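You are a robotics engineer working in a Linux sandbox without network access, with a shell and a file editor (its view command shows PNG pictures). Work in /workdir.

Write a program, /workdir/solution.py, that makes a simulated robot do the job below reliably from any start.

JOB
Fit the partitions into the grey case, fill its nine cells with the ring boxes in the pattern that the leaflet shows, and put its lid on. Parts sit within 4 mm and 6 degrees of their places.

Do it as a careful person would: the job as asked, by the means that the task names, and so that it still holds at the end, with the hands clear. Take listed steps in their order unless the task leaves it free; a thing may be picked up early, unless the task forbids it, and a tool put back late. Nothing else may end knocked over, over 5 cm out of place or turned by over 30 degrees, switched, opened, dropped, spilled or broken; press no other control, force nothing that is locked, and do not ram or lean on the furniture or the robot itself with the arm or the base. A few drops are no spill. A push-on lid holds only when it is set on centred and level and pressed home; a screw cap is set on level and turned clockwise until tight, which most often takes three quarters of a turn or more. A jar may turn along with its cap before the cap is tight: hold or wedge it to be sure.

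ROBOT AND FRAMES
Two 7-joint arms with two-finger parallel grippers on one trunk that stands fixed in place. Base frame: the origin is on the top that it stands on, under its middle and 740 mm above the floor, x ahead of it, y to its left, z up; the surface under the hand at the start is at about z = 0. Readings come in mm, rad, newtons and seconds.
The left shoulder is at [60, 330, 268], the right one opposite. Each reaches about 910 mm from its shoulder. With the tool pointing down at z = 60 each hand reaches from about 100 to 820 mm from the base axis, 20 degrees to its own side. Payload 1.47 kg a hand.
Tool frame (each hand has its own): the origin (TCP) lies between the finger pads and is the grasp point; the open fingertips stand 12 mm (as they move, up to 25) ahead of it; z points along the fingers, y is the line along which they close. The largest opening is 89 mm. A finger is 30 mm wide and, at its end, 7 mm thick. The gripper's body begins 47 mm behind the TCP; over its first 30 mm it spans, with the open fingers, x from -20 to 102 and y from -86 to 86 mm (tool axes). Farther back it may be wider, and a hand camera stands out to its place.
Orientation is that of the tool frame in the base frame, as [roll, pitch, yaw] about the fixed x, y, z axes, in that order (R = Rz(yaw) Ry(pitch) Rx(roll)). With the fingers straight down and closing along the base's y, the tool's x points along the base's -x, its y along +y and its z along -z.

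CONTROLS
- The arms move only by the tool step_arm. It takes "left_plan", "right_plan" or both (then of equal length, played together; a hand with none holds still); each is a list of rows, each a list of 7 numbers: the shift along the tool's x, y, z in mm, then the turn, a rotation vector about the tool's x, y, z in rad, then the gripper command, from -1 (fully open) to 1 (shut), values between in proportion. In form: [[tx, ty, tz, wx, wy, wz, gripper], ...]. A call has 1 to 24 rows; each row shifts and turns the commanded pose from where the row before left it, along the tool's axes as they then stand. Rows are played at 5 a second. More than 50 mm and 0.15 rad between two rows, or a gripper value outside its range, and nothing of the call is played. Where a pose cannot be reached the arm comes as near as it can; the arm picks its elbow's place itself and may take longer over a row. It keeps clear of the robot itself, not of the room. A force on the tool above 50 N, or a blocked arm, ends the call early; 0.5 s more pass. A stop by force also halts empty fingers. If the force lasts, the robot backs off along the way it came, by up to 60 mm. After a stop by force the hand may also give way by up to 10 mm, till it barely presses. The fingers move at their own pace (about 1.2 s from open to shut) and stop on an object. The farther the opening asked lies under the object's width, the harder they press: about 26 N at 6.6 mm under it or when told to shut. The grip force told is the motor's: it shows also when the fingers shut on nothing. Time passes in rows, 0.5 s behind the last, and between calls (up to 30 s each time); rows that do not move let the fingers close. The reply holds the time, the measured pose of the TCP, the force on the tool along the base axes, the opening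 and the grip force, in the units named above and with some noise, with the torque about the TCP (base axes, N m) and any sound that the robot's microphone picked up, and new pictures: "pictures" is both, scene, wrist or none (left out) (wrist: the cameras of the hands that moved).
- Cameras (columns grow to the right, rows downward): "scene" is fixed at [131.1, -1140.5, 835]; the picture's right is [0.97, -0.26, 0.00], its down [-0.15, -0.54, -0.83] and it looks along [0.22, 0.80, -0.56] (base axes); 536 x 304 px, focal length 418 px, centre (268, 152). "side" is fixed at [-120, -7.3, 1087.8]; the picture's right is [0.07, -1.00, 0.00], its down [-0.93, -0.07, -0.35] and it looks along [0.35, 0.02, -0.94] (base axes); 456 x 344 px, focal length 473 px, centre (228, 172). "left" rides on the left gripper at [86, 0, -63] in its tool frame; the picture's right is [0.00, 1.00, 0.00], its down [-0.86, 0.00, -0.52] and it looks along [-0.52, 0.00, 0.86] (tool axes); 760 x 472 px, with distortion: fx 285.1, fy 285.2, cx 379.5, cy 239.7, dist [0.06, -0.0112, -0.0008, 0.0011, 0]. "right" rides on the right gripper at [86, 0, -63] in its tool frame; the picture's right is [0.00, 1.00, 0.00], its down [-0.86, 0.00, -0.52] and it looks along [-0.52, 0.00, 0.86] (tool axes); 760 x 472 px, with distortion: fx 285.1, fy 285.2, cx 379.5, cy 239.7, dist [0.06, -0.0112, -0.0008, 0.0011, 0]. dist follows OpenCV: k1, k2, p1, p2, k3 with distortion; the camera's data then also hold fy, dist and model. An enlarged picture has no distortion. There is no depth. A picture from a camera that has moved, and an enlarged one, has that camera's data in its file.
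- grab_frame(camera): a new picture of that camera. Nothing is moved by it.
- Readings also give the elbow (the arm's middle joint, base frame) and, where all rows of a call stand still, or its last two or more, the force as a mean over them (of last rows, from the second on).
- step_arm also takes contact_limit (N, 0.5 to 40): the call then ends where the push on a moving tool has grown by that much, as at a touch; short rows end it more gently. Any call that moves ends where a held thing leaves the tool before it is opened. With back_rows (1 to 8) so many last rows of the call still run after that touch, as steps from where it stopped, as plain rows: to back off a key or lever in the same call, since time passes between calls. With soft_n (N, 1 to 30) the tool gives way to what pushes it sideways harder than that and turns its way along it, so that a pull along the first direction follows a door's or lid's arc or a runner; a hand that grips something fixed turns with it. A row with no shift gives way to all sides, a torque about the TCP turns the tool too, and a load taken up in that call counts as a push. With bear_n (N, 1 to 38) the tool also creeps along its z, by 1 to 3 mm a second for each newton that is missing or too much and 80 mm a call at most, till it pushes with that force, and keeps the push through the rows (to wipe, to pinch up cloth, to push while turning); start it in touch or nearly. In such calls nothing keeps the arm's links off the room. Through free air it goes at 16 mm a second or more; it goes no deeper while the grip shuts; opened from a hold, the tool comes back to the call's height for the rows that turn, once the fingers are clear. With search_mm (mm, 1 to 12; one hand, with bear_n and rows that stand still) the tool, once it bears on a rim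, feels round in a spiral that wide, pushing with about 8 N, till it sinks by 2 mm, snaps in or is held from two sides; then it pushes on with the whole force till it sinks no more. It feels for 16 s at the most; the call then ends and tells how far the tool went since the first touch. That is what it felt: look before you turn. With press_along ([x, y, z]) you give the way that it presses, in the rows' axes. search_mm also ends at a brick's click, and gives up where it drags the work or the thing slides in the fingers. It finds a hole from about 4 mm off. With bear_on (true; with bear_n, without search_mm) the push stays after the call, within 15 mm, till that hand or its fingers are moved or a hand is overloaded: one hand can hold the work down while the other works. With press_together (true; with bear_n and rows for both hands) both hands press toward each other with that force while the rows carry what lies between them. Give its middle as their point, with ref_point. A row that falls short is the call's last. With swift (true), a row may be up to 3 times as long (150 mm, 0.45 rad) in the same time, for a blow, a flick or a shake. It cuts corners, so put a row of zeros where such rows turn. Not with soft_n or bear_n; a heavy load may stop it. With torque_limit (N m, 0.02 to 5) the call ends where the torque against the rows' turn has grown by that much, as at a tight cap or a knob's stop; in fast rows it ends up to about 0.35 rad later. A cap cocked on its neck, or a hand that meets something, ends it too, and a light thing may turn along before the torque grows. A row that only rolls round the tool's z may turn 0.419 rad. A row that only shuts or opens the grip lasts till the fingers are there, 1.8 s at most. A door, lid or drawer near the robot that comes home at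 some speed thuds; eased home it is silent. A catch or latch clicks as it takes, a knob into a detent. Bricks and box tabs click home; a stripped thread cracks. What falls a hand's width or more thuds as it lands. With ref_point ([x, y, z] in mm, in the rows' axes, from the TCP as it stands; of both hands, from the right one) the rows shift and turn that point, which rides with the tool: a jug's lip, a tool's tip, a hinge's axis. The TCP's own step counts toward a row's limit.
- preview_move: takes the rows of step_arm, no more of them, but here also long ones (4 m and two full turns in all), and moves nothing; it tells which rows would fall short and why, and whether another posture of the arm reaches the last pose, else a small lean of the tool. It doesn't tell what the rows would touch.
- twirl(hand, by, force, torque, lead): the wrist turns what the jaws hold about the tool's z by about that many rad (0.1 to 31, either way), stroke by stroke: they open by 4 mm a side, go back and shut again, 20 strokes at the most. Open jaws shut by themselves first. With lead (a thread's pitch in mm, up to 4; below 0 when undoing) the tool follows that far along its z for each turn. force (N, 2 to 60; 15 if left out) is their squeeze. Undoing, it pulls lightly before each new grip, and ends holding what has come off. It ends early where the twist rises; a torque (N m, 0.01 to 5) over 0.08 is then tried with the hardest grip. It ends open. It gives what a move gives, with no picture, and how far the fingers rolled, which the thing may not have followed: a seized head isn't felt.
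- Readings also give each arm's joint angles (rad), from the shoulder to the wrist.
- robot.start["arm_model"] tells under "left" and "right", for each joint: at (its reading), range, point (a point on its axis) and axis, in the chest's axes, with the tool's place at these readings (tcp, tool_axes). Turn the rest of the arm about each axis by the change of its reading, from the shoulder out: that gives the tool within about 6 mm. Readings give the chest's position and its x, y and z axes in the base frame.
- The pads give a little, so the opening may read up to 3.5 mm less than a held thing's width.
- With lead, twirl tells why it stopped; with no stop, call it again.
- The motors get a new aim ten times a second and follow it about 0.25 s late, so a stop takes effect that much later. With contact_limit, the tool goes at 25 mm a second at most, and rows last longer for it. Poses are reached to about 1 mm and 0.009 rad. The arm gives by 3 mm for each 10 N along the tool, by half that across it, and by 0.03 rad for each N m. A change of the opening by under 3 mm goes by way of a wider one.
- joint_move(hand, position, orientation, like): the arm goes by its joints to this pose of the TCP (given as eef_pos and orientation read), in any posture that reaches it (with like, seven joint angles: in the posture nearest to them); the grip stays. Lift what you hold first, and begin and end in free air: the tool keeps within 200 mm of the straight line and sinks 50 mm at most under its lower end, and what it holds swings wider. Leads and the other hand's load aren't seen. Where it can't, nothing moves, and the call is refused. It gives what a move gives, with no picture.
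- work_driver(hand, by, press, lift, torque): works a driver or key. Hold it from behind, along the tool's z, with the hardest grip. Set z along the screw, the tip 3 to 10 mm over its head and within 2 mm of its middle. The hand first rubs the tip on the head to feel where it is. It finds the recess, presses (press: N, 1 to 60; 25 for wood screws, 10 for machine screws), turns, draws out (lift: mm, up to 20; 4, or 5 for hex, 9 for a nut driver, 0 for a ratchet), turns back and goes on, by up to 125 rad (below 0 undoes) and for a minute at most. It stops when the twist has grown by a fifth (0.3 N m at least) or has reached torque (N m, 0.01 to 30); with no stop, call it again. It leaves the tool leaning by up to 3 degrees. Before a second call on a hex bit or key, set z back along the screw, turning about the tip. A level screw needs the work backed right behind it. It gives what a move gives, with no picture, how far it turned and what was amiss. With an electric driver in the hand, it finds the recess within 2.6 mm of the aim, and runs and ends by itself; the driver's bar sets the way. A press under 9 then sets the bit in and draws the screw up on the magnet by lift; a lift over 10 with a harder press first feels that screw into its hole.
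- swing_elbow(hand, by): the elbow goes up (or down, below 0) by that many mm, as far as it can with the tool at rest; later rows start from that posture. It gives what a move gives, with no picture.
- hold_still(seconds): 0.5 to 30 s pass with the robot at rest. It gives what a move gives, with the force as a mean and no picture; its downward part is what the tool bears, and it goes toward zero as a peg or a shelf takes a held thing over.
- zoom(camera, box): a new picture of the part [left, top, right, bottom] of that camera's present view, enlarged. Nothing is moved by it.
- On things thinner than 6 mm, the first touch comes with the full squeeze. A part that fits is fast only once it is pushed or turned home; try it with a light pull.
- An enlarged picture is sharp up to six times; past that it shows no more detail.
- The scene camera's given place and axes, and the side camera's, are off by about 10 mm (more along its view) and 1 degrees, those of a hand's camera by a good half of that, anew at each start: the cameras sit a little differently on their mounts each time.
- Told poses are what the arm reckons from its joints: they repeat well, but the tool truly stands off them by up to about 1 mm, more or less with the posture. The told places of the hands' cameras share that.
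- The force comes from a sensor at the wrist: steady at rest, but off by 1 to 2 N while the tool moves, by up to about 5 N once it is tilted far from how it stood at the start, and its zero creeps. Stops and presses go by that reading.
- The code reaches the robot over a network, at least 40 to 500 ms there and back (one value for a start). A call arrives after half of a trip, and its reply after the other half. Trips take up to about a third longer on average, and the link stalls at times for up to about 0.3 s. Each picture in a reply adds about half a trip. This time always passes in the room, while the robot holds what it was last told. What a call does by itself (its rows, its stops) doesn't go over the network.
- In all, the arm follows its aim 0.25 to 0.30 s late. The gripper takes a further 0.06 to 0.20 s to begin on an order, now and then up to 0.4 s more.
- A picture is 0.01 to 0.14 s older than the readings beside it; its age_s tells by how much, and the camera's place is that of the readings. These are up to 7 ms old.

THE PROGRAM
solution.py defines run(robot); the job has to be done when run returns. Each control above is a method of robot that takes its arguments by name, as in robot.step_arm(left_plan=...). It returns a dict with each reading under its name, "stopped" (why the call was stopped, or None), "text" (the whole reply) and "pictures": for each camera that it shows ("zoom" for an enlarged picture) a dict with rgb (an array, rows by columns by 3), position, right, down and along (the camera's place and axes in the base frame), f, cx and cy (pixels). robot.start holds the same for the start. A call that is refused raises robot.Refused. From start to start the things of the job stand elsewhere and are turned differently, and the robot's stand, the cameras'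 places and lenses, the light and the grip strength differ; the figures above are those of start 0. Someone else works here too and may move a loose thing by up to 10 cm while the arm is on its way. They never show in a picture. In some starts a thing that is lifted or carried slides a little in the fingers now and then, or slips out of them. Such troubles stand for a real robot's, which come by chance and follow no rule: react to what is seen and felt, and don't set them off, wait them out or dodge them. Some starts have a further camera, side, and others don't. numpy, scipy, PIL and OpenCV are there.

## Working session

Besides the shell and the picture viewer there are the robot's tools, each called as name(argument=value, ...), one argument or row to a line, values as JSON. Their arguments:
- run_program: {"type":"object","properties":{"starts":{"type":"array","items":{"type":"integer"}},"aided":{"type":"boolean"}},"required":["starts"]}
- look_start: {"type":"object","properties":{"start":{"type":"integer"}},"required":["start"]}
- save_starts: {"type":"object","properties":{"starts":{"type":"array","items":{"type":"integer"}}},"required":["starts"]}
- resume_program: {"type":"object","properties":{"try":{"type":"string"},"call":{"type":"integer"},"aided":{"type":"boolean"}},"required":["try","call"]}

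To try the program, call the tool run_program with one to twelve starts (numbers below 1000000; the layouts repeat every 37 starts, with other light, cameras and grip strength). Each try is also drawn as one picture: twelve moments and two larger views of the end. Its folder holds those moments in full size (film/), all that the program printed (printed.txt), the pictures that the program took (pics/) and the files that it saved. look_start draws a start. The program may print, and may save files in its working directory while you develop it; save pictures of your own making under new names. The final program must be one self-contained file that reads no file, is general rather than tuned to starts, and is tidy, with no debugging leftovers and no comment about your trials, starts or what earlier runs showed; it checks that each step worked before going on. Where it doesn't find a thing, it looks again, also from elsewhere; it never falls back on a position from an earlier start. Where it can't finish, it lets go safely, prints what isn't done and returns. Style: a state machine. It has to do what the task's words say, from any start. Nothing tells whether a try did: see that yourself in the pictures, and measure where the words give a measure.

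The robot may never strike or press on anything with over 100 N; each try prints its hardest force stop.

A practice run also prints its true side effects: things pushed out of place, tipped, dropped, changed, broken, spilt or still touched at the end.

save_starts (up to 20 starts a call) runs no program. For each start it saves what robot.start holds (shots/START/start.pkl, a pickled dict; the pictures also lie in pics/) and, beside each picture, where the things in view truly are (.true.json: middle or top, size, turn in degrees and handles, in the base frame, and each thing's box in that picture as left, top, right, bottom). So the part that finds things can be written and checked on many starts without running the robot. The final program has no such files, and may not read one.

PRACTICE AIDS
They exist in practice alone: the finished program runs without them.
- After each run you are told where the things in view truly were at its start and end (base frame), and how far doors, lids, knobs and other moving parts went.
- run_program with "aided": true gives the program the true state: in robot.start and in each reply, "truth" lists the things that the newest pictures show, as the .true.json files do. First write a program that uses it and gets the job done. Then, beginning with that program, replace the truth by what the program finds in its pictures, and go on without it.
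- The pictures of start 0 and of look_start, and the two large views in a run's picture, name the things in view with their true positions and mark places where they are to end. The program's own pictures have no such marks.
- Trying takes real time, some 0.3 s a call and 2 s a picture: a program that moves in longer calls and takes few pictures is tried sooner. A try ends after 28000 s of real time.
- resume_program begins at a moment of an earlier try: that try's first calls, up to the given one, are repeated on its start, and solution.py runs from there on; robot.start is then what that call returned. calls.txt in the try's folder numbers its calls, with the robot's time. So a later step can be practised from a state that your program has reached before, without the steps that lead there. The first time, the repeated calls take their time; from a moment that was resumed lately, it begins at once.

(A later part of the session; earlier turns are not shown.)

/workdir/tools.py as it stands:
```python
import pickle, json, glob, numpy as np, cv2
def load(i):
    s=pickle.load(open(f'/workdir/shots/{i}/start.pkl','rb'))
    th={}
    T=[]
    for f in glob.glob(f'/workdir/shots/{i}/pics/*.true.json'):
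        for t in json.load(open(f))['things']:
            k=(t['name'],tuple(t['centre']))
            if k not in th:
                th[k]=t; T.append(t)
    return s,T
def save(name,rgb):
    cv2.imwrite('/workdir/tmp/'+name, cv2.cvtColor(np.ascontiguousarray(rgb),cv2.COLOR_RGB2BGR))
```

```bash
cd /workdir; tail -c 5200 tmp/all.txt; python3 -c "
from tools import *
for k in range(4):
    ims=[]
    for i in range(k*12,min(37,k*12+12)):
        s,T=load(i)
        im=s['pictures']['side']['rgb'].copy() if 'side' in s['pictures'] else np.zeros((344,456,3),np.uint8)
        cv2.putText(im,str(i),(5,335),0,0.8,(255,255,0),2)
        ims.append(cv2.resize(im,(456,344)))
    while len(ims)<12: ims.append(ims[0]*0)
    save(f'side{k}.png',np.vstack([np.hstack(ims[r*4:r*4+4]) for r in range(3)]))
for i in range(37):
    s,T=load(i)
    print(i,[(k,p['rgb'].shape[:2],np.round(p['position']).tolist(),p['f']) for k,p in s['pictures'].items() if k in('scene','side','left')])
"
```

```text
 [425.2, -181.8, 252.0] [0.1, -0.1, 268.1]
     case leaflet [612.0, 32.0, 133.0] [420.0, 193.0, 265.0] -93.0 0 [0.0, 265.0]
     long partition [229.0, -315.0, 17.0] [199.0, 3.0, 22.0] -90.0 0 [6.0, 28.0]
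     long partition [263.0, -315.0, 17.0] [199.0, 3.0, 22.0] -90.0 0 [6.0, 28.0]
     short partition [297.0, -315.0, 17.0] [163.0, 3.0, 22.0] -90.0 0 [6.0, 28.0]
     short partition [331.0, -315.0, 17.0] [163.0, 3.0, 22.0] -90.0 0 [6.0, 28.0]
     trade case [365.0, -60.0, 13.0] [207.0, 171.0, 26.0] -90.0 0 [0.0, 26.0]
     window lid [505.0, -326.0, 24.0] [214.0, 178.0, 48.0] 163.0 0 [0.0, 48.0]
     [('blue', 207, 265), ('blue', 548, 312), ('cream', 107, -18), ('cream', 378, 135), ('green', 198, 128), ('green', 217, -101), ('red', 455, 214), ('red', 384, 251), ('yellow', 275, 143)] {(54.0, 40.0, 40.0)}
32 ['scene', 'right', 'left', 'side'] [395.1, 241.1, 299.7] [446.0, -123.2, 262.0] [0.0, -0.2, 268.1]
     case leaflet [563.0, 72.0, 133.0] [420.0, 193.0, 265.0] -90.0 0 [0.0, 265.0]
     long partition [179.0, -265.0, 17.0] [199.0, 3.0, 22.0] -90.0 0 [6.0, 28.0]
     long partition [213.0, -265.0, 17.0] [199.0, 3.0, 22.0] -90.0 0 [6.0, 28.0]
     short partition [247.0, -265.0, 17.0] [163.0, 3.0, 22.0] -90.0 0 [6.0, 28.0]
     short partition [281.0, -265.0, 17.0] [163.0, 3.0, 22.0] -90.0 0 [6.0, 28.0]
     trade case [315.0, -10.0, 13.0] [207.0, 171.0, 26.0] -90.0 0 [0.0, 26.0]
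     window lid [447.0, -301.0, 24.0] [214.0, 178.0, 48.0] -21.0 0 [0.0, 48.0]
     [('blue', 120, 77), ('blue', 89, -85), ('cream', 207, 312), ('cream', 329, 271), ('green', 483, 352), ('green', 169, -118), ('red', 190, 233), ('red', 360, 419), ('yellow', 388, 182)] {(54.0, 40.0, 40.0)}
33 ['scene', 'right', 'left', 'side'] [384.4, 72.6, 309.5] [370.8, -276.4, 345.4] [0.1, 0.0, 268.0]
     case leaflet [599.0, 3.0, 133.0] [420.0, 193.0, 265.0] -92.0 0 [0.0, 265.0]
     long partition [229.0, -315.0, 17.0] [199.0, 3.0, 22.0] -90.0 0 [6.0, 28.0]
     long partition [263.0, -315.0, 17.0] [199.0, 3.0, 22.0] -90.0 0 [6.0, 28.0]
     short partition [297.0, -315.0, 17.0] [163.0, 3.0, 22.0] -90.0 0 [6.0, 28.0]
     short partition [331.0, -315.0, 17.0] [163.0, 3.0, 22.0] -90.0 0 [6.0, 28.0]
     trade case [365.0, -60.0, 13.0] [207.0, 171.0, 26.0] -90.0 0 [0.0, 26.0]
     window lid [543.0, -376.0, 24.0] [214.0, 178.0, 48.0] -112.0 0 [0.0, 48.0]
     [('blue', 331, 193), ('blue', 347, 392), ('cream', 128, 195), ('cream', 154, 30), ('green', 260, 271), ('green', 174, -108), ('red', 430, 331), ('red', 205, 183), ('yellow', 420, 129)] {(54.0, 40.0, 40.0)}
34 ['scene', 'right', 'left', 'side'] [388.1, 52.3, 319.2] [404.9, -224.6, 267.8] [0.1, 0.1, 267.9]
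     case leaflet [626.0, 18.0, 133.0] [420.0, 193.0, 265.0] -90.0 0 [0.0, 265.0]
     long partition [229.0, -315.0, 17.0] [199.0, 3.0, 22.0] -90.0 0 [6.0, 28.0]
     long partition [263.0, -315.0, 17.0] [199.0, 3.0, 22.0] -90.0 0 [6.0, 28.0]
     short partition [297.0, -315.0, 17.0] [163.0, 3.0, 22.0] -90.0 0 [6.0, 28.0]
     short partition [331.0, -315.0, 17.0] [163.0, 3.0, 22.0] -90.0 0 [6.0, 28.0]
     trade case [365.0, -60.0, 13.0] [207.0, 171.0, 26.0] -90.0 0 [0.0, 26.0]
     window lid [534.0, -371.0, 24.0] [214.0, 178.0, 48.0] -169.0 0 [0.0, 48.0]
     [('blue', 216, 113), ('blue', 472, 101), ('cream', 265, 317), ('cream', 204, -81), ('green', 460, 236), ('green', 110, 79), ('red', 281, 425), ('red', 406, 359), ('yellow', 365, 137)] {(54.0, 40.0, 40.0)}
35 ['scene', 'right', 'left', 'side'] [443.1, 134.6, 278.0] [416.0, -202.5, 281.3] [-0.1, 0.1, 268.0]
     case leaflet [574.0, 70.0, 133.0] [420.0, 193.0, 265.0] -90.0 0 [0.0, 265.0]
     long partition [179.0, -265.0, 17.0] [199.0, 3.0, 22.0] -90.0 0 [6.0, 28.0]
     long partition [213.0, -265.0, 17.0] [199.0, 3.0, 22.0] -90.0 0 [6.0, 28.0]
     short partition [247.0, -265.0, 17.0] [163.0, 3.0, 22.0] -90.0 0 [6.0, 28.0]
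     short partition [281.0, -265.0, 17.0] [163.0, 3.0, 22.0] -90.0 0 [6.0, 28.0]
     trade case [315.0, -10.0, 13.0] [207.0, 171.0, 26.0] -90.0 0 [0.0, 26.0]
     window lid [532.0, -319.0, 24.0] [214.0, 178.0, 48.0] -125.0 0 [0.0, 48.0]
     [('blue', 216, 148), ('blue', 110, 104), ('cream', 430, 152), ('cream', 437, 40), ('green', 265, 232), ('green', 130, 0), ('red', 367, 225), ('red', 42, 197), ('yellow', 206, 372)] {(54.0, 40.0, 40.0)}
36 ['scene', 'right', 'left', 'side'] [446.7, 119.8, 244.0] [440.1, -246.1, 321.9] [-0.1, -0.1, 268.1]
     case leaflet [622.0, 31.0, 133.0] [420.0, 193.0, 265.0] -93.0 0 [0.0, 265.0]
     long partition [229.0, -315.0, 17.0] [199.0, 3.0, 22.0] -90.0 0 [6.0, 28.0]
     long partition [263.0, -315.0, 17.0] [199.0, 3.0, 22.0] -90.0 0 [6.0, 28.0]
     short partition [297.0, -315.0, 17.0] [163.0, 3.0, 22.0] -90.0 0 [6.0, 28.0]
     short partition [331.0, -315.0, 17.0] [163.0, 3.0, 22.0] -90.0 0 [6.0, 28.0]
     trade case [365.0, -60.0, 13.0] [207.0, 171.0, 26.0] -90.0 0 [0.0, 26.0]
     window lid [506.0, -340.0, 24.0] [214.0, 178.0, 48.0] -151.0 0 [0.0, 48.0]
     [('blue', 96, 37), ('blue', 430, 189), ('cream', 95, 232), ('cream', 215, 149), ('green', 463, 339), ('green', 202, 29), ('red', 185, 252), ('red', 281, 300), ('yellow', 300, 151)] {(54.0, 40.0, 40.0)}
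0 [('scene', (304, 536), [131.0, -1140.0, 835.0], 417.6), ('left', (472, 760), [296.0, 261.0, 369.0], 285.1), ('side', (344, 456), [-120.0, -7.0, 1088.0], 472.6)]
1 [('scene', (304, 536), [-74.0, -532.0, 1000.0], 417.6), ('left', (472, 760), [365.0, 104.0, 328.0], 285.1), ('side', (344, 456), [128.0, 7.0, 1184.0], 428.0)]
2 [('scene', (304, 536), [620.0, -942.0, 1205.0], 406.8), ('left', (472, 760), [359.0, 122.0, 324.0], 285.1), ('side', (344, 456), [71.0, -15.0, 1143.0], 438.6)]
3 [('scene', (304, 536), [-152.0, -488.0, 1019.0], 406.4), ('left', (472, 760), [364.0, 105.0, 301.0], 285.1), ('side', (344, 456), [-265.0, -90.0, 1488.0], 472.6)]
4 [('scene', (304, 536), [-89.0, -773.0, 1275.0], 417.6), ('left', (472, 760), [296.0, 85.0, 378.0], 285.1), ('side', (344, 456), [60.0, -52.0, 1162.0], 426.4)]
5 [('scene', (304, 536), [415.0, -1222.0, 809.0], 417.6), ('left', (472, 760), [374.0, 46.0, 308.0], 285.1), ('side', (344, 456), [-56.0, -522.0, 958.0], 442.3)]
6 [('scene', (304, 536), [528.0, -608.0, 841.0], 294.6), ('left', (472, 760), [289.0, 441.0, 371.0], 285.1), ('side', (344, 456), [56.0, 138.0, 1149.0], 427.8)]
7 [('scene', (304, 536), [-88.0, 24.0, 780.0], 221.5), ('left', (472, 760), [322.0, 494.0, 325.0], 285.1), ('side', (344, 456), [209.0, 44.0, 1164.0], 255.2)]
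8 [('scene', (304, 536), [-87.0, 14.0, 778.0], 241.9), ('left', (472, 760), [332.0, 199.0, 340.0], 285.1), ('side', (344, 456), [116.0, 102.0, 1176.0], 472.6)]
9 [('scene', (304, 536), [25.0, -922.0, 598.0], 417.6), ('left', (472, 760), [332.0, 197.0, 379.0], 285.1), ('side', (344, 456), [323.0, -109.0, 1212.0], 415.5)]
10 [('scene', (304, 536), [226.0, -952.0, 709.0], 417.6), ('left', (472, 760), [294.0, 95.0, 372.0], 285.1), ('side', (344, 456), [-246.0, -1632.0, 815.0], 472.6)]
11 [('scene', (304, 536), [517.0, -880.0, 708.0], 320.2), ('left', (472, 760), [342.0, 174.0, 369.0], 285.1), ('side', (344, 456), [-116.0, -14.0, 1461.0], 472.6)]
12 [('scene', (304, 536), [551.0, -894.0, 1310.0], 358.8), ('left', (472, 760), [344.0, 170.0, 305.0], 285.1), ('side', (344, 456), [-92.0, -864.0, 1311.0], 472.6)]
13 [('scene', (304, 536), [624.0, -404.0, 963.0], 258.3), ('left', (472, 760), [305.0, 508.0, 343.0], 285.1), ('side', (344, 456), [27.0, 75.0, 1170.0], 305.4)]
14 [('scene', (304, 536), [-89.0, 3.0, 776.0], 193.4), ('left', (472, 760), [311.0, 237.0, 400.0], 285.1), ('side', (344, 456), [-79.0, 24.0, 1160.0], 423.0)]
15 [('scene', (304, 536), [290.0, -1258.0, 853.0], 417.6), ('left', (472, 760), [284.0, 126.0, 367.0], 285.1), ('side', (344, 456), [-704.0, -2064.0, 630.0], 472.6)]
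16 [('scene', (304, 536), [478.0, -1224.0, 917.0], 417.6), ('left', (472, 760), [298.0, 72.0, 383.0], 285.1), ('side', (344, 456), [-236.0, 17.0, 1457.0], 472.6)]
17 [('scene', (304, 536), [-467.0, -706.0, 1568.0], 417.6), ('left', (472, 760), [371.0, 232.0, 359.0], 285.1), ('side', (344, 456), [-68.0, 41.0, 1131.0], 472.6)]
18 [('scene', (304, 536), [-74.0, -535.0, 974.0], 384.7), ('left', (472, 760), [293.0, 96.0, 375.0], 285.1), ('side', (344, 456), [-16.0, 68.0, 1118.0], 472.6)]
19 [('scene', (304, 536), [-83.0, -3.0, 781.0], 208.7), ('left', (472, 760), [277.0, 145.0, 408.0], 285.1), ('side', (344, 456), [183.0, 44.0, 1233.0], 364.4)]
20 [('scene', (304, 536), [405.0, -486.0, 684.0], 417.6), ('left', (472, 760), [-17.0, 730.0, 375.0], 285.1), ('side', (344, 456), [-179.0, 383.0, 1477.0], 472.6)]
21 [('scene', (304, 536), [253.0, -1184.0, 909.0], 417.6), ('left', (472, 760), [322.0, 304.0, 331.0], 285.1), ('side', (344, 456), [-152.0, -25.0, 1144.0], 472.6)]
22 [('scene', (304, 536), [521.0, -874.0, 819.0], 411.9), ('left', (472, 760), [328.0, 208.0, 376.0], 285.1), ('side', (344, 456), [7.0, -233.0, 1209.0], 405.8)]
23 [('scene', (304, 536), [447.0, -709.0, 831.0], 358.5), ('left', (472, 760), [260.0, 307.0, 394.0], 285.1), ('side', (344, 456), [37.0, -89.0, 1137.0], 397.0)]
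24 [('scene', (304, 536), [-114.0, 24.0, 1132.0], 417.6), ('left', (472, 760), [370.0, 70.0, 319.0], 285.1), ('side', (344, 456), [449.0, -298.0, 1131.0], 328.2)]
25 [('scene', (304, 536), [-88.0, 4.0, 777.0], 229.9), ('left', (472, 760), [296.0, 87.0, 375.0], 285.1), ('side', (344, 456), [-13.0, -18.0, 1169.0], 443.3)]
26 [('scene', (304, 536), [280.0, -952.0, 660.0], 417.6), ('left', (472, 760), [454.0, 56.0, 336.0], 285.1), ('side', (344, 456), [58.0, -337.0, 1130.0], 355.5)]
27 [('scene', (304, 536), [487.0, -901.0, 710.0], 336.3), ('left', (472, 760), [301.0, 56.0, 351.0], 285.1), ('side', (344, 456), [-1196.0, -2343.0, 980.0], 472.6)]
28 [('scene', (304, 536), [-86.0, 4.0, 779.0], 228.1), ('left', (472, 760), [279.0, 140.0, 404.0], 285.1), ('side', (344, 456), [-26.0, 58.0, 1152.0], 472.6)]
29 [('scene', (304, 536), [-90.0, 2.0, 770.0], 237.8), ('left', (472, 760), [358.0, 133.0, 302.0], 285.1), ('side', (344, 456), [95.0, -121.0, 1233.0], 413.2)]
30 [('scene', (304, 536), [-378.0, -1254.0, 1278.0], 417.6), ('left', (472, 760), [333.0, 197.0, 340.0], 285.1), ('side', (344, 456), [-72.0, -180.0, 1139.0], 412.0)]
31 [('scene', (304, 536), [440.0, -868.0, 690.0], 392.2), ('left', (472, 760), [351.0, 154.0, 334.0], 285.1), ('side', (344, 456), [6.0, -235.0, 1095.0], 452.3)]
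32 [('scene', (304, 536), [-91.0, 8.0, 774.0], 231.4), ('left', (472, 760), [309.0, 240.0, 362.0], 285.1), ('side', (344, 456), [64.0, -65.0, 1184.0], 448.2)]
33 [('scene', (304, 536), [-87.0, -9.0, 778.0], 240.9), ('left', (472, 760), [299.0, 72.0, 372.0], 285.1), ('side', (344, 456), [55.0, -258.0, 1191.0], 472.6)]
34 [('scene', (304, 536), [-469.0, -826.0, 996.0], 417.6), ('left', (472, 760), [301.0, 52.0, 382.0], 285.1), ('side', (344, 456), [-601.0, -2081.0, 532.0], 472.6)]
35 [('scene', (304, 536), [-225.0, -850.0, 1136.0], 417.6), ('left', (472, 760), [357.0, 135.0, 340.0], 285.1), ('side', (344, 456), [-828.0, -2538.0, 1002.0], 472.6)]
36 [('scene', (304, 536), [-44.0, -593.0, 1012.0], 417.6), ('left', (472, 760), [360.0, 119.0, 307.0], 285.1), ('side', (344, 456), [-117.0, 148.0, 1129.0], 391.4)]
```

View /workdir/tmp/side0.png

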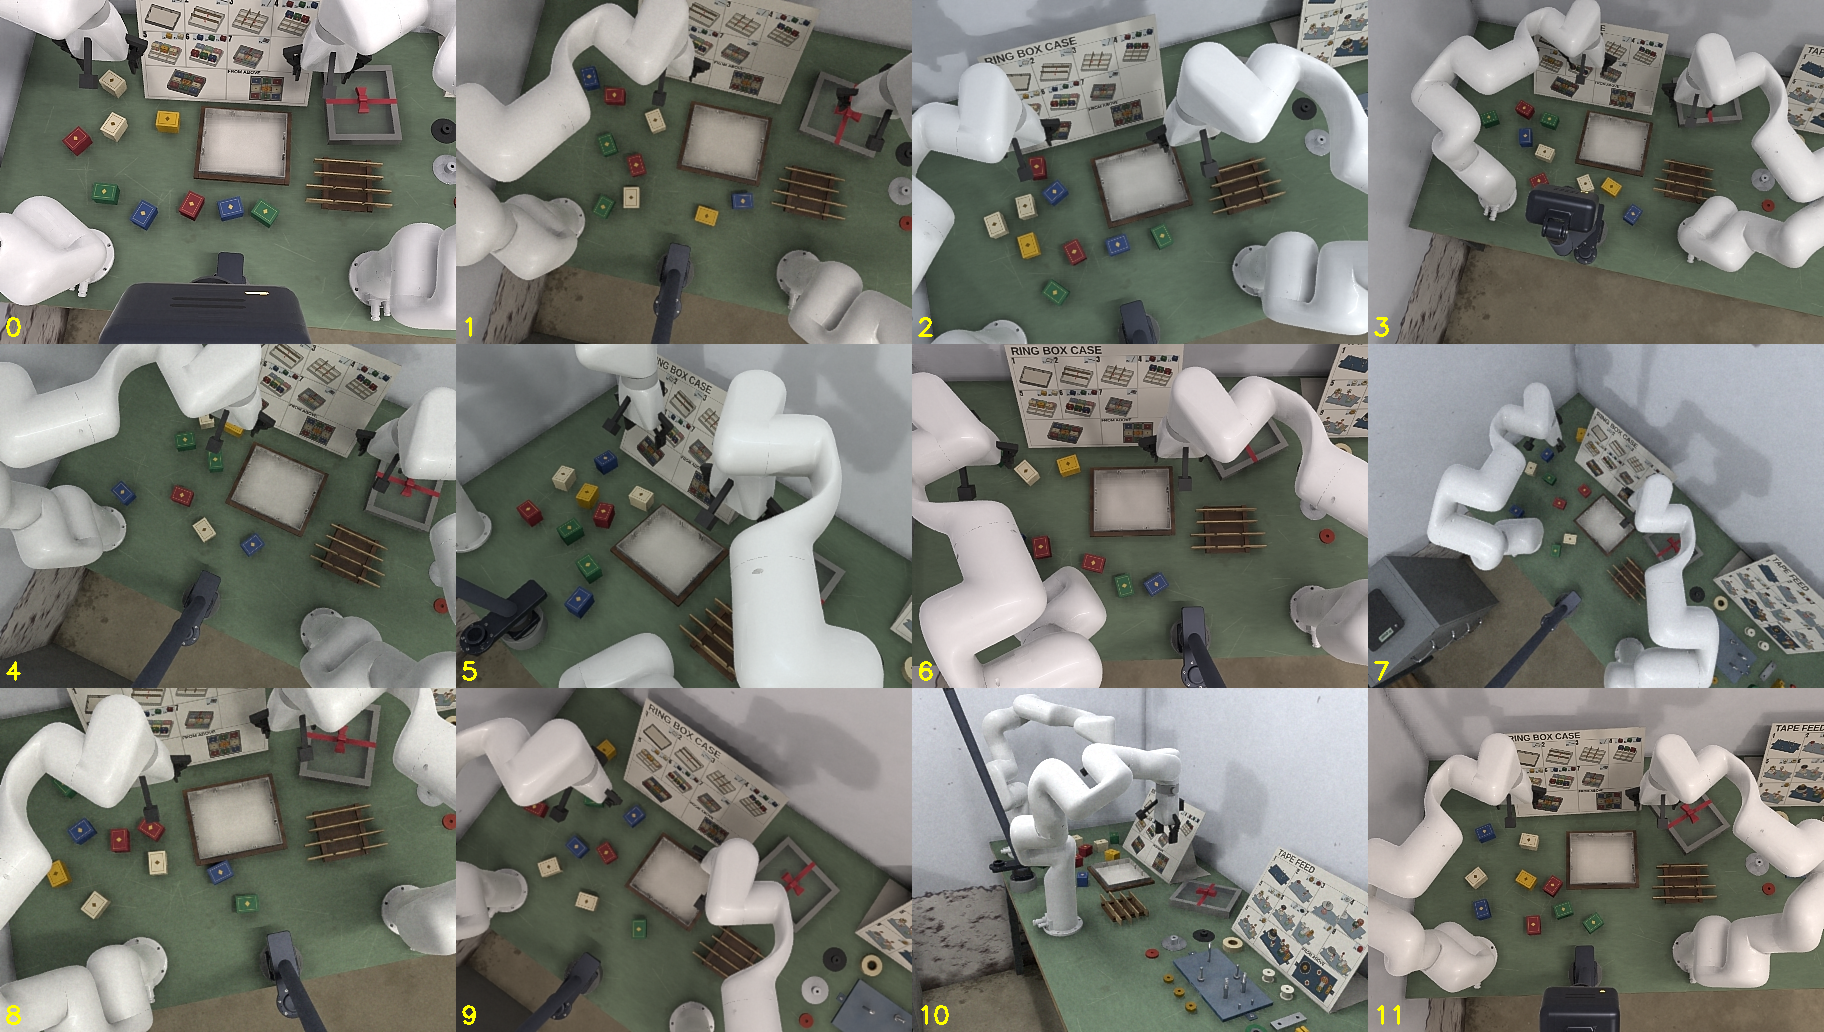

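```bash
cd /workdir; cat > xlib.py <<'E'
import numpy as np, pickle
from scipy.spatial.transform import Rotation as Rot
def Rof(r,h): return Rot.from_euler('xyz',r[h+'_orientation']).as_matrix()
def Pof(r,h): return np.array(r[h+'_eef_pos'],float)
def down(yaw=0,pitch=0):
    return (Rot.from_euler('z',yaw,degrees=True)*Rot.from_euler('y',-pitch,degrees=True)).as_matrix()@np.diag([-1.,1,-1])
def rows(p0,R0,p1,R1,g,step=40,rs=0.13):
    rv=Rot.from_matrix(R0.T@R1).as_rotvec()
    n=int(max(1,np.ceil(np.linalg.norm(p1-p0)/step),np.ceil(np.linalg.norm(rv)/rs)))
    out=[];R=R0
    for i in range(n):
        out.append([*(R.T@(p1-p0)/n),*(rv/n),g]); R=R@Rot.from_rotvec(rv/n).as_matrix()
    return [[float(x) for x in r] for r in out]
class X:
    def __init__(s,robot):
        s.robot=robot; s.r=robot.start; s.g={'left':-1,'right':-1}; s.n=0
    def go(s,h,p,R=None,g=None,step=40,**kw):
        if g is not None: s.g[h]=g
        if R is None: R=Rof(s.r,h)
        rr=rows(Pof(s.r,h),Rof(s.r,h),np.array(p,float),R,s.g[h],step)
        for i in range(0,len(rr),24):
            s.r=s.robot.step_arm(**{h+'_plan':rr[i:i+24]},**kw)
            if s.r['stopped']: break
        r=s.r
        print(h,'go',np.round(p,1),'->',r[h+'_eef_pos'],r[h+'_orientation'],'F',r[h+'_contact_force'],'T',r[h+'_wrist_torque'],'w',r[h+'_grip_width'],r[h+'_grip_force'],r['stopped'],'t',r['t'])
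        return r
    def pic(s,c,box=None):
        r=s.robot.grab_frame(camera=c) if box is None else s.robot.zoom(camera=c,box=box)
        return r
E
cat > mk.sh <<'E'
#!/bin/bash
cat xlib.py $1 > solution.py
E
chmod +x mk.sh
cat > e1.py <<'E'
def run(robot):
    x=X(robot)
    x.go('left',[330,330,330],down())
    x.go('right',[400,-100,330],down())
    x.go('right',[330,30,300],down(0,25))
    r=x.pic('right'); print(r['text']); print({k:v for k,v in r['pictures']['right'].items() if k!='rgb'})
    for b in ([190,100,380,220],[380,100,570,220],[190,200,380,320],[380,200,570,320],[190,20,380,140],[380,20,570,140]):
        r=x.pic('right',b)
    print(r['text']); print({k:(v if k!='rgb' else v.shape) for k,v in r['pictures']['zoom'].items()})
    x.go('right',[400,-10,200],down(0,-15))
    x.pic('right')
    x.go('right',[360,-10,120],down(0,-15))
    x.pic('right')
    x.go('right',[360,-265,150],down(0,-15))
    x.go('right',[300,-265,120],down(0,-15))
    x.pic('right')
    x.go('right',[160+60,-265,100],down(0,10))
    x.pic('right')
    x.go('right',[400,-300,170],down(0,0))
    x.pic('right')
    x.go('right',[500,-300,170],down(0,-20))
    x.pic('right')
E
./mk.sh e1.py
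```

```text
(no output)
```

run_program(
  starts=[0],
  aided=true,
)

```text
start 0: the program ran to its end; ended at 20 s after 23 calls; force stops 0; side effects: none; picture: runs/004_start0/film.png
truly, at the start (base frame, mm): long partition middle [229.0, -265.0, 17.0], turned -90.0 degrees; short partition middle [297.0, -265.0, 17.0], turned -90.0 degrees; long partition middle [263.0, -265.0, 17.0], turned -90.0 degrees; short partition middle [331.0, -265.0, 17.0], turned -90.0 degrees; red ring box middle [192.0, 100.0, 20.0], turned 158.0 degrees; green ring box middle [206.0, 307.0, 20.0], turned 88.0 degrees; blue ring box middle [192.0, 10.0, 20.0], turned 109.0 degrees; cream ring box middle [381.0, 315.0, 20.0], turned -24.0 degrees; yellow ring box middle [405.0, 183.0, 20.0], turned -91.0 degrees; cream ring box middle [503.0, 338.0, 20.0], turned -121.0 degrees; blue ring box middle [161.0, 209.0, 20.0], turned -24.0 degrees; green ring box middle [187.0, -70.0, 20.0], turned -120.0 degrees; red ring box middle [335.0, 399.0, 20.0], turned -38.0 degrees; window lid middle [498.0, -299.0, 24.0], turned 5.0 degrees; trade case middle [365.0, -10.0, 13.0], turned -90.0 degrees; case leaflet middle [578.0, 47.0, 133.0], turned -89.0 degrees
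truly, at the end (base frame, mm): long partition middle [229.0, -265.0, 17.0], turned -90.0 degrees; short partition middle [297.0, -265.0, 17.0], turned -90.0 degrees; long partition middle [263.0, -265.0, 17.0], turned -90.0 degrees; short partition middle [331.0, -265.0, 17.0], turned -90.0 degrees; red ring box middle [192.0, 100.0, 20.0], turned 158.0 degrees; green ring box middle [206.0, 307.0, 20.0], turned 88.0 degrees; blue ring box middle [192.0, 10.0, 20.0], turned 109.0 degrees; cream ring box middle [381.0, 315.0, 20.0], turned -24.0 degrees; yellow ring box middle [405.0, 183.0, 20.0], turned -91.0 degrees; cream ring box middle [503.0, 338.0, 20.0], turned -121.0 degrees; blue ring box middle [161.0, 209.0, 20.0], turned -24.0 degrees; green ring box middle [187.0, -70.0, 20.0], turned -120.0 degrees; red ring box middle [335.0, 399.0, 20.0], turned -38.0 degrees; window lid middle [498.0, -299.0, 24.0], turned 5.0 degrees; keeper disc middle [445.0, -515.0, 8.0], turned -90.0 degrees; reel platter middle [340.0, -515.0, 12.0], turned -90.0 degrees
left go [330 330 330] -> [330.0, 330.1, 329.5] [-3.14, 0.002, -3.14] F [-0.5, -0.1, -0.2] T [0.02, -0.06, -0.01] w 88.8 0.1 None t 1.3
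right go [ 400 -100  330] -> [399.7, -99.6, 329.4] [-3.142, 0.002, -3.14] F [-0.2, 0.4, -0.5] T [-0.07, -0.04, 0.01] w 88.8 0.0 None t 2.8
right go [330  30 300] -> [331.1, 29.4, 300.6] [-3.14, 0.433, 3.14] F [-0.5, 0.5, 0.0] T [-0.05, -0.1, -0.02] w 88.8 0.1 None t 4.3
taken
{'position': array([226.4,  29.6, 320.4]), 'right': array([-9.e-04,  1.e+00, -6.e-04]), 'down': array([0.5626, 0.0009, 0.8267]), 'along': array([ 8.267e-01,  5.000e-04, -5.626e-01]), 'f': 285.1, 'cx': 379.5, 'cy': 239.7, 'fy': 285.2, 'dist': array([ 0.06  , -0.0112, -0.0008,  0.0011,  0.    ]), 'model': 'radial', 'age_s': 0.047}
4.06 times; it has an f, cx and cy of its own
{'position': array([226.5,  29.6, 320.5]), 'right': array([-6.e-04,  1.e+00,  3.e-04]), 'down': array([0.5635, 0.    , 0.8261]), 'along': array([ 8.261e-01,  7.000e-04, -5.635e-01]), 'f': 1158.6, 'cx': 4.1, 'cy': 864.9, 'age_s': 0.047, 'rgb': (473, 760, 3)}
right go [400 -10 200] -> [400.5, -9.9, 199.7] [-3.14, -0.263, -3.14] F [-0.2, -0.2, -0.2] T [0.01, -0.01, -0.02] w 88.8 0.1 None t 8.4
right go [360 -10 120] -> [359.7, -10.2, 119.9] [3.141, -0.26, -3.142] F [0.0, 0.3, 0.0] T [-0.06, 0.0, 0.02] w 88.8 0.1 None t 10.0
right go [ 360 -265  150] -> [359.3, -265.0, 149.1] [3.138, -0.258, -3.14] F [-0.5, 0.2, -0.3] T [-0.04, -0.05, 0.01] w 88.8 0.0 None t 12.6
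right go [ 300 -265  120] -> [299.6, -264.5, 120.3] [-3.142, -0.26, -3.141] F [-0.4, 0.4, -0.8] T [-0.06, -0.02, 0.02] w 88.8 0.0 None t 13.7
right go [ 220 -265  100] -> [227.1, -264.4, 102.7] [3.14, 0.142, 3.14] F [0.1, 0.4, -0.3] T [-0.03, -0.01, -0.01] w 88.8 0.1 None t 15.8
right go [ 400 -300  170] -> [400.4, -300.2, 169.0] [-3.138, -0.01, -3.14] F [-0.2, 0.2, -0.1] T [-0.05, -0.04, 0.0] w 88.8 0.0 None t 17.8
right go [ 500 -300  170] -> [498.8, -300.3, 170.6] [3.138, -0.351, 3.138] F [0.1, 0.0, -0.4] T [-0.02, 0.05, 0.0] w 88.8 0.1 None t 19.5
```

```bash
cd /workdir; ls runs/004_start0 runs/004_start0/pics; cat runs/004_start0/calls.txt
```

```text
runs/004_start0:
calls.txt
film
film.png
pics
printed.txt
solution.py

runs/004_start0/pics:
000_left.json
000_left.png
000_right.json
000_right.png
000_scene.json
000_scene.png
000_side.json
000_side.png
004_right.json
004_right.png
005_zoom.json
005_zoom.png
006_zoom.json
006_zoom.png
008_zoom.json
008_zoom.png
009_zoom.json
009_zoom.png
010_zoom.json
010_zoom.png
011_zoom.json
011_zoom.png
013_right.json
013_right.png
015_right.json
015_right.png
019_right.json
019_right.png
022_right.json
022_right.png
024_right.json
024_right.png
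026_right.json
026_right.png
1 1.3 s step_arm
2 2.8 s step_arm
3 4.3 s step_arm
4 4.5 s grab_frame
5 4.8 s zoom
6 5.1 s zoom
7 5.4 s zoom
8 5.7 s zoom
9 6.0 s zoom
10 6.3 s zoom
11 8.4 s step_arm
12 8.6 s grab_frame
13 10.0 s step_arm
14 10.2 s grab_frame
15 12.6 s step_arm
16 13.7 s step_arm
17 13.9 s grab_frame
18 15.8 s step_arm
19 16.0 s grab_frame
20 17.8 s step_arm
21 18.0 s grab_frame
22 19.5 s step_arm
23 19.7 s grab_frame
```

View /workdir/runs/004_start0/pics/004_right.png

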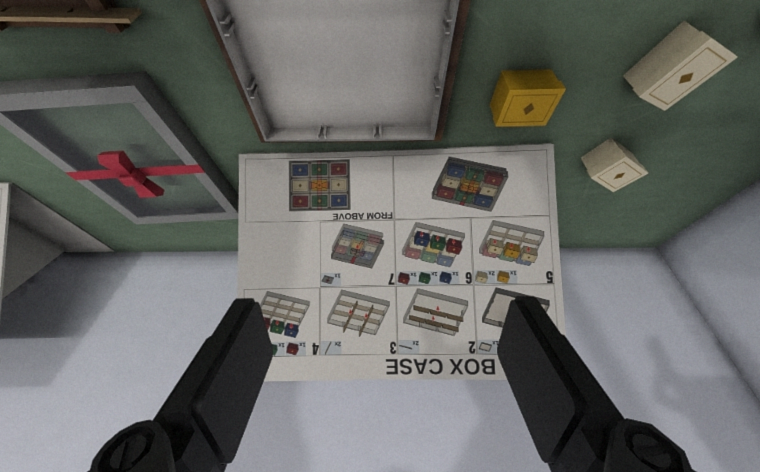

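View /workdir/runs/004_start0/pics/005_zoom.png

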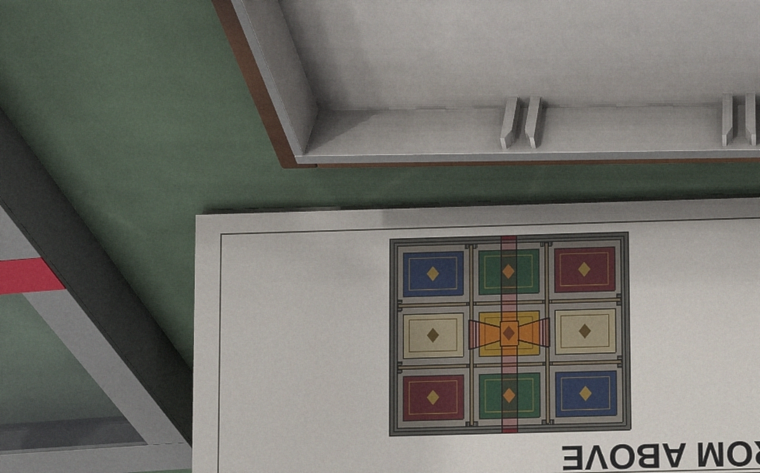

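View /workdir/runs/004_start0/pics/015_right.png

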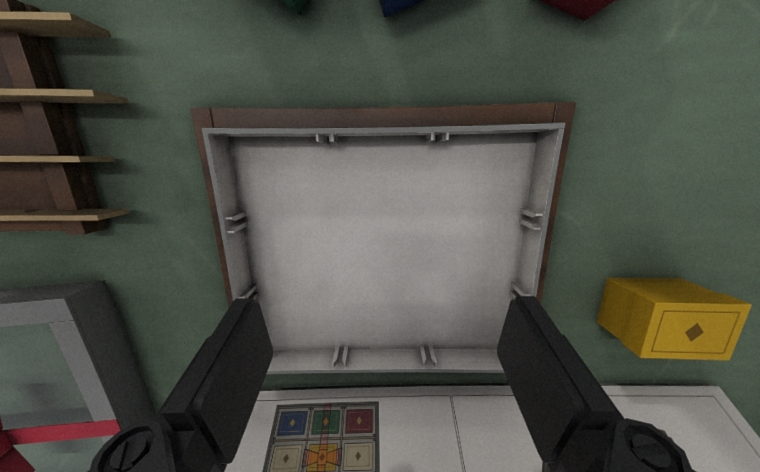

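View /workdir/runs/004_start0/pics/019_right.png

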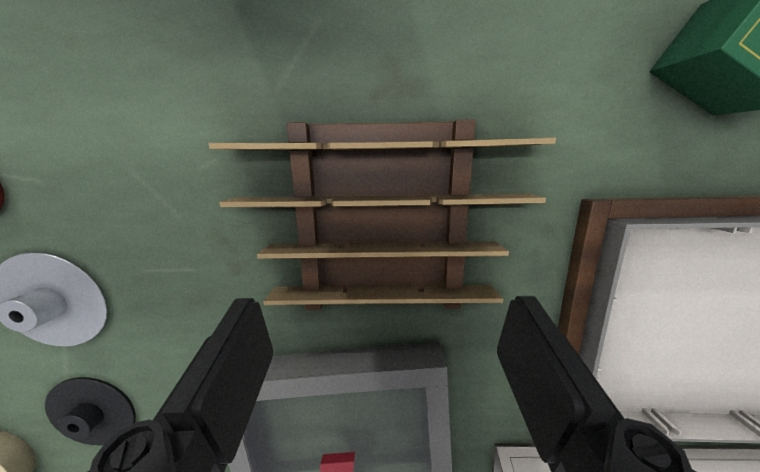

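```bash
cd /workdir; python3 -c "
import cv2,numpy as np
d='runs/004_start0/pics/'
I=lambda n:cv2.imread(d+n+'.png')[:472,:760]
a=np.vstack([np.hstack([I('005_zoom'),I('006_zoom')]),np.hstack([I('008_zoom'),I('009_zoom')])])
cv2.imwrite('tmp/a.png',a[::-1,::-1])
cv2.imwrite('tmp/b.png',np.vstack([np.hstack([I('022_right'),I('024_right')]),np.hstack([I('026_right'),I('011_zoom')])]))
"
```

```text
(no output)
```

View /workdir/tmp/a.png

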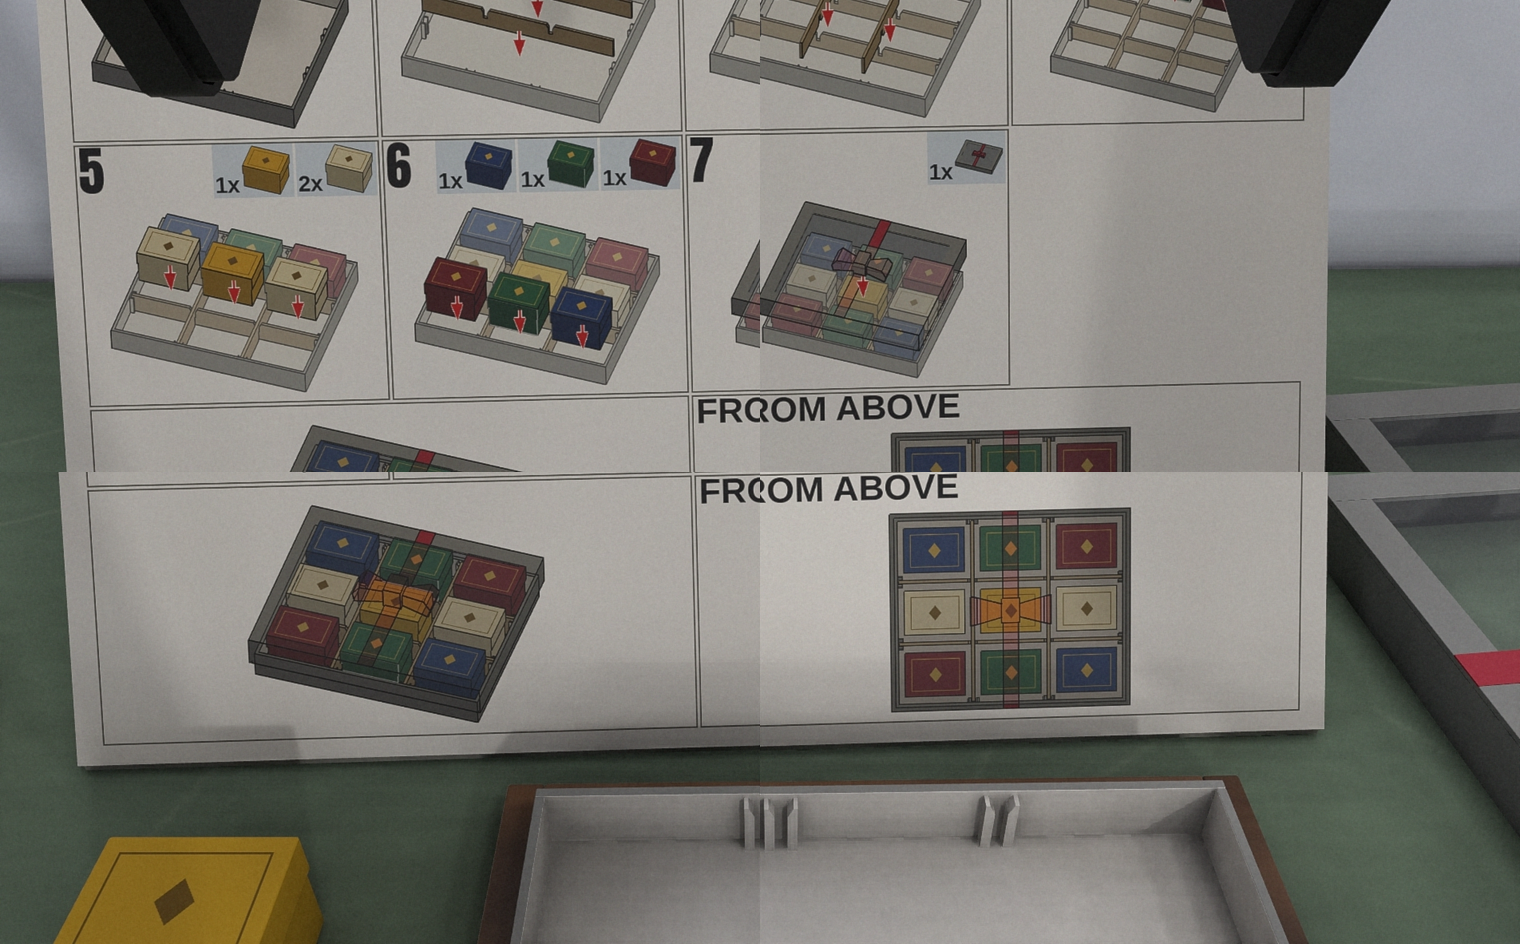

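View /workdir/tmp/b.png

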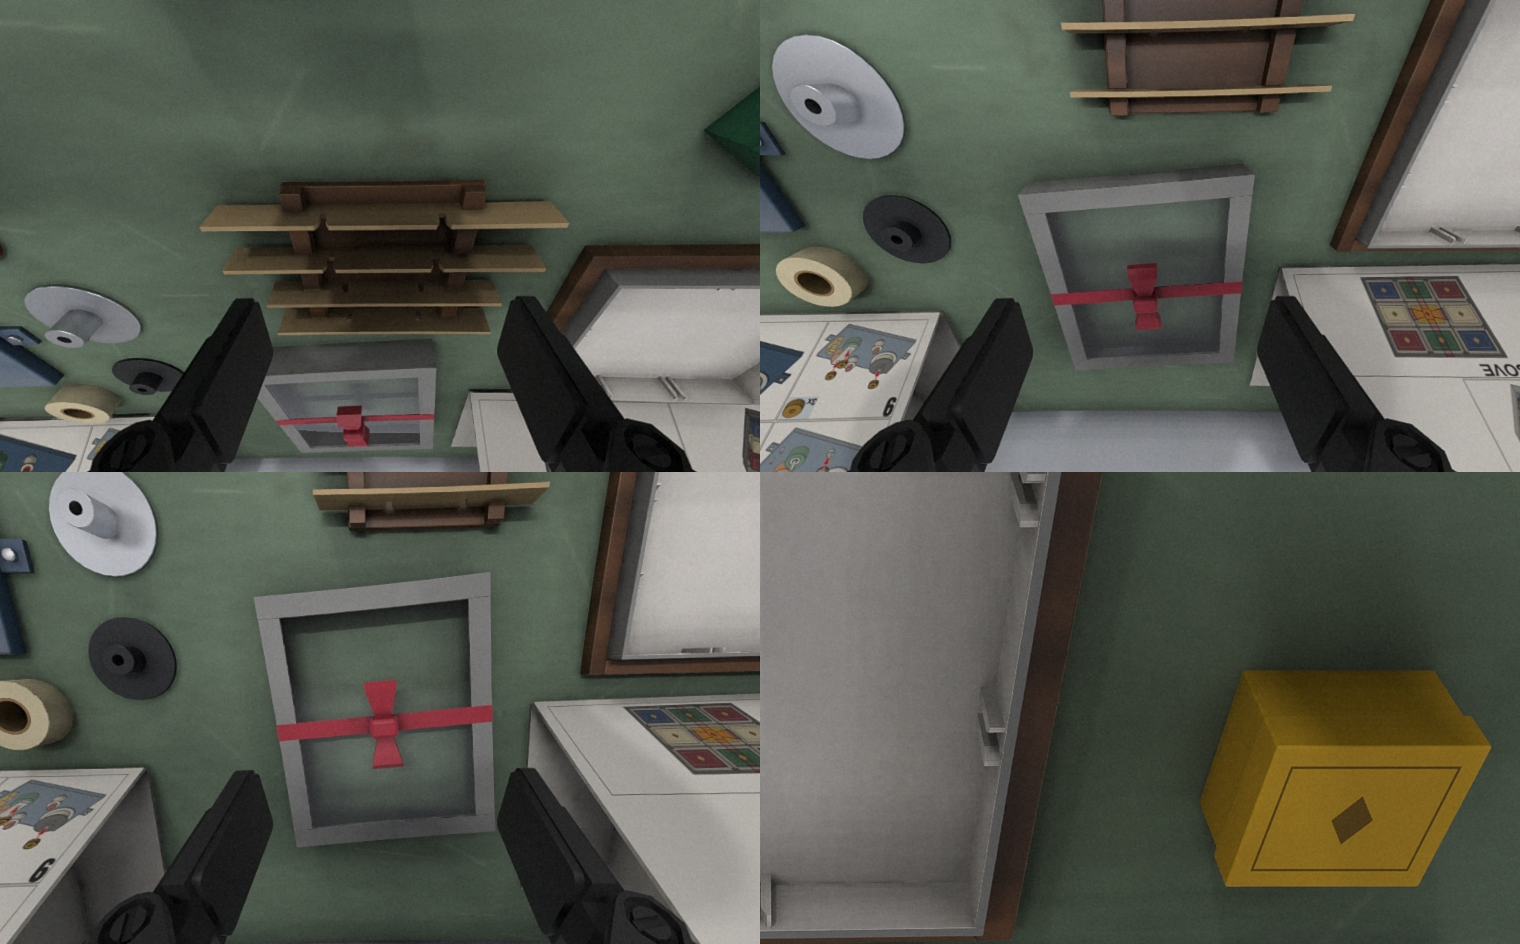

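```bash
cd /workdir; cat >> tools.py <<'E'
def proj(cam,P):
    P=np.asarray(P,float); d=P-np.asarray(cam['position'])
    z=d@np.asarray(cam['along']); z=np.where(z<1,np.nan,z)
    x=d@np.asarray(cam['right'])/z; y=d@np.asarray(cam['down'])/z
    if 'dist' in cam:
        k1,k2,p1,p2,k3=cam['dist']; r2=x*x+y*y; r2=np.where(r2>3.2,np.nan,r2); k=1+k1*r2+k2*r2**2+k3*r2**3
        x,y=x*k+2*p1*x*y+p2*(r2+2*x*x), y*k+p1*(r2+2*y*y)+2*p2*x*y
    return np.stack([cam['f']*x+cam['cx'],cam.get('fy',cam['f'])*y+cam['cy']],-1)
def warp(cam,O,U,V,w,h):
    u,v=np.meshgrid(np.arange(w),np.arange(h))
    P=np.asarray(O)+u[...,None]*np.asarray(U)+v[...,None]*np.asarray(V)
    q=np.nan_to_num(proj(cam,P),nan=-10).astype(np.float32)
    return cv2.remap(cam['rgb'],q[...,0],q[...,1],cv2.INTER_CUBIC)
def pic(path):
    c=json.load(open(path+'.json')); c['rgb']=cv2.cvtColor(cv2.imread(path+'.png'),cv2.COLOR_BGR2RGB)
    for k in ('position','right','down','along'): c[k]=np.array(c[k])
    return c
E
python3 -c "
from tools import *
ims=[]
for i in range(37):
    s,T=load(i)
    L=[t for t in T if 'case leaflet' in t['name']]
    if not L: ims.append(np.zeros((130,440,3),np.uint8)); continue
    L=L[0]; a=np.radians(L['yaw']); u=np.array([np.cos(a),np.sin(a),0]); n=np.array([-np.sin(a),np.cos(a),0])
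    up=n*np.sin(np.radians(35))+np.array([0,0,1])*np.cos(np.radians(35))
    B=np.array(L['centre'])*[1,1,0]-n*96+[0,0,3]
    o=[]
    for c in ('left','right'):
        o.append(warp(s['pictures'][c],B+up*110+u*20,u*0.85,-up*0.85,220,130))
    im=np.hstack(o); cv2.putText(im,str(i),(5,125),0,0.6,(255,255,0),2); ims.append(im)
while len(ims)<40: ims.append(ims[0]*0)
save('a.png',np.vstack([np.hstack(ims[r*4:r*4+4]) for r in range(10)]))
"
```

```text
(no output)
```

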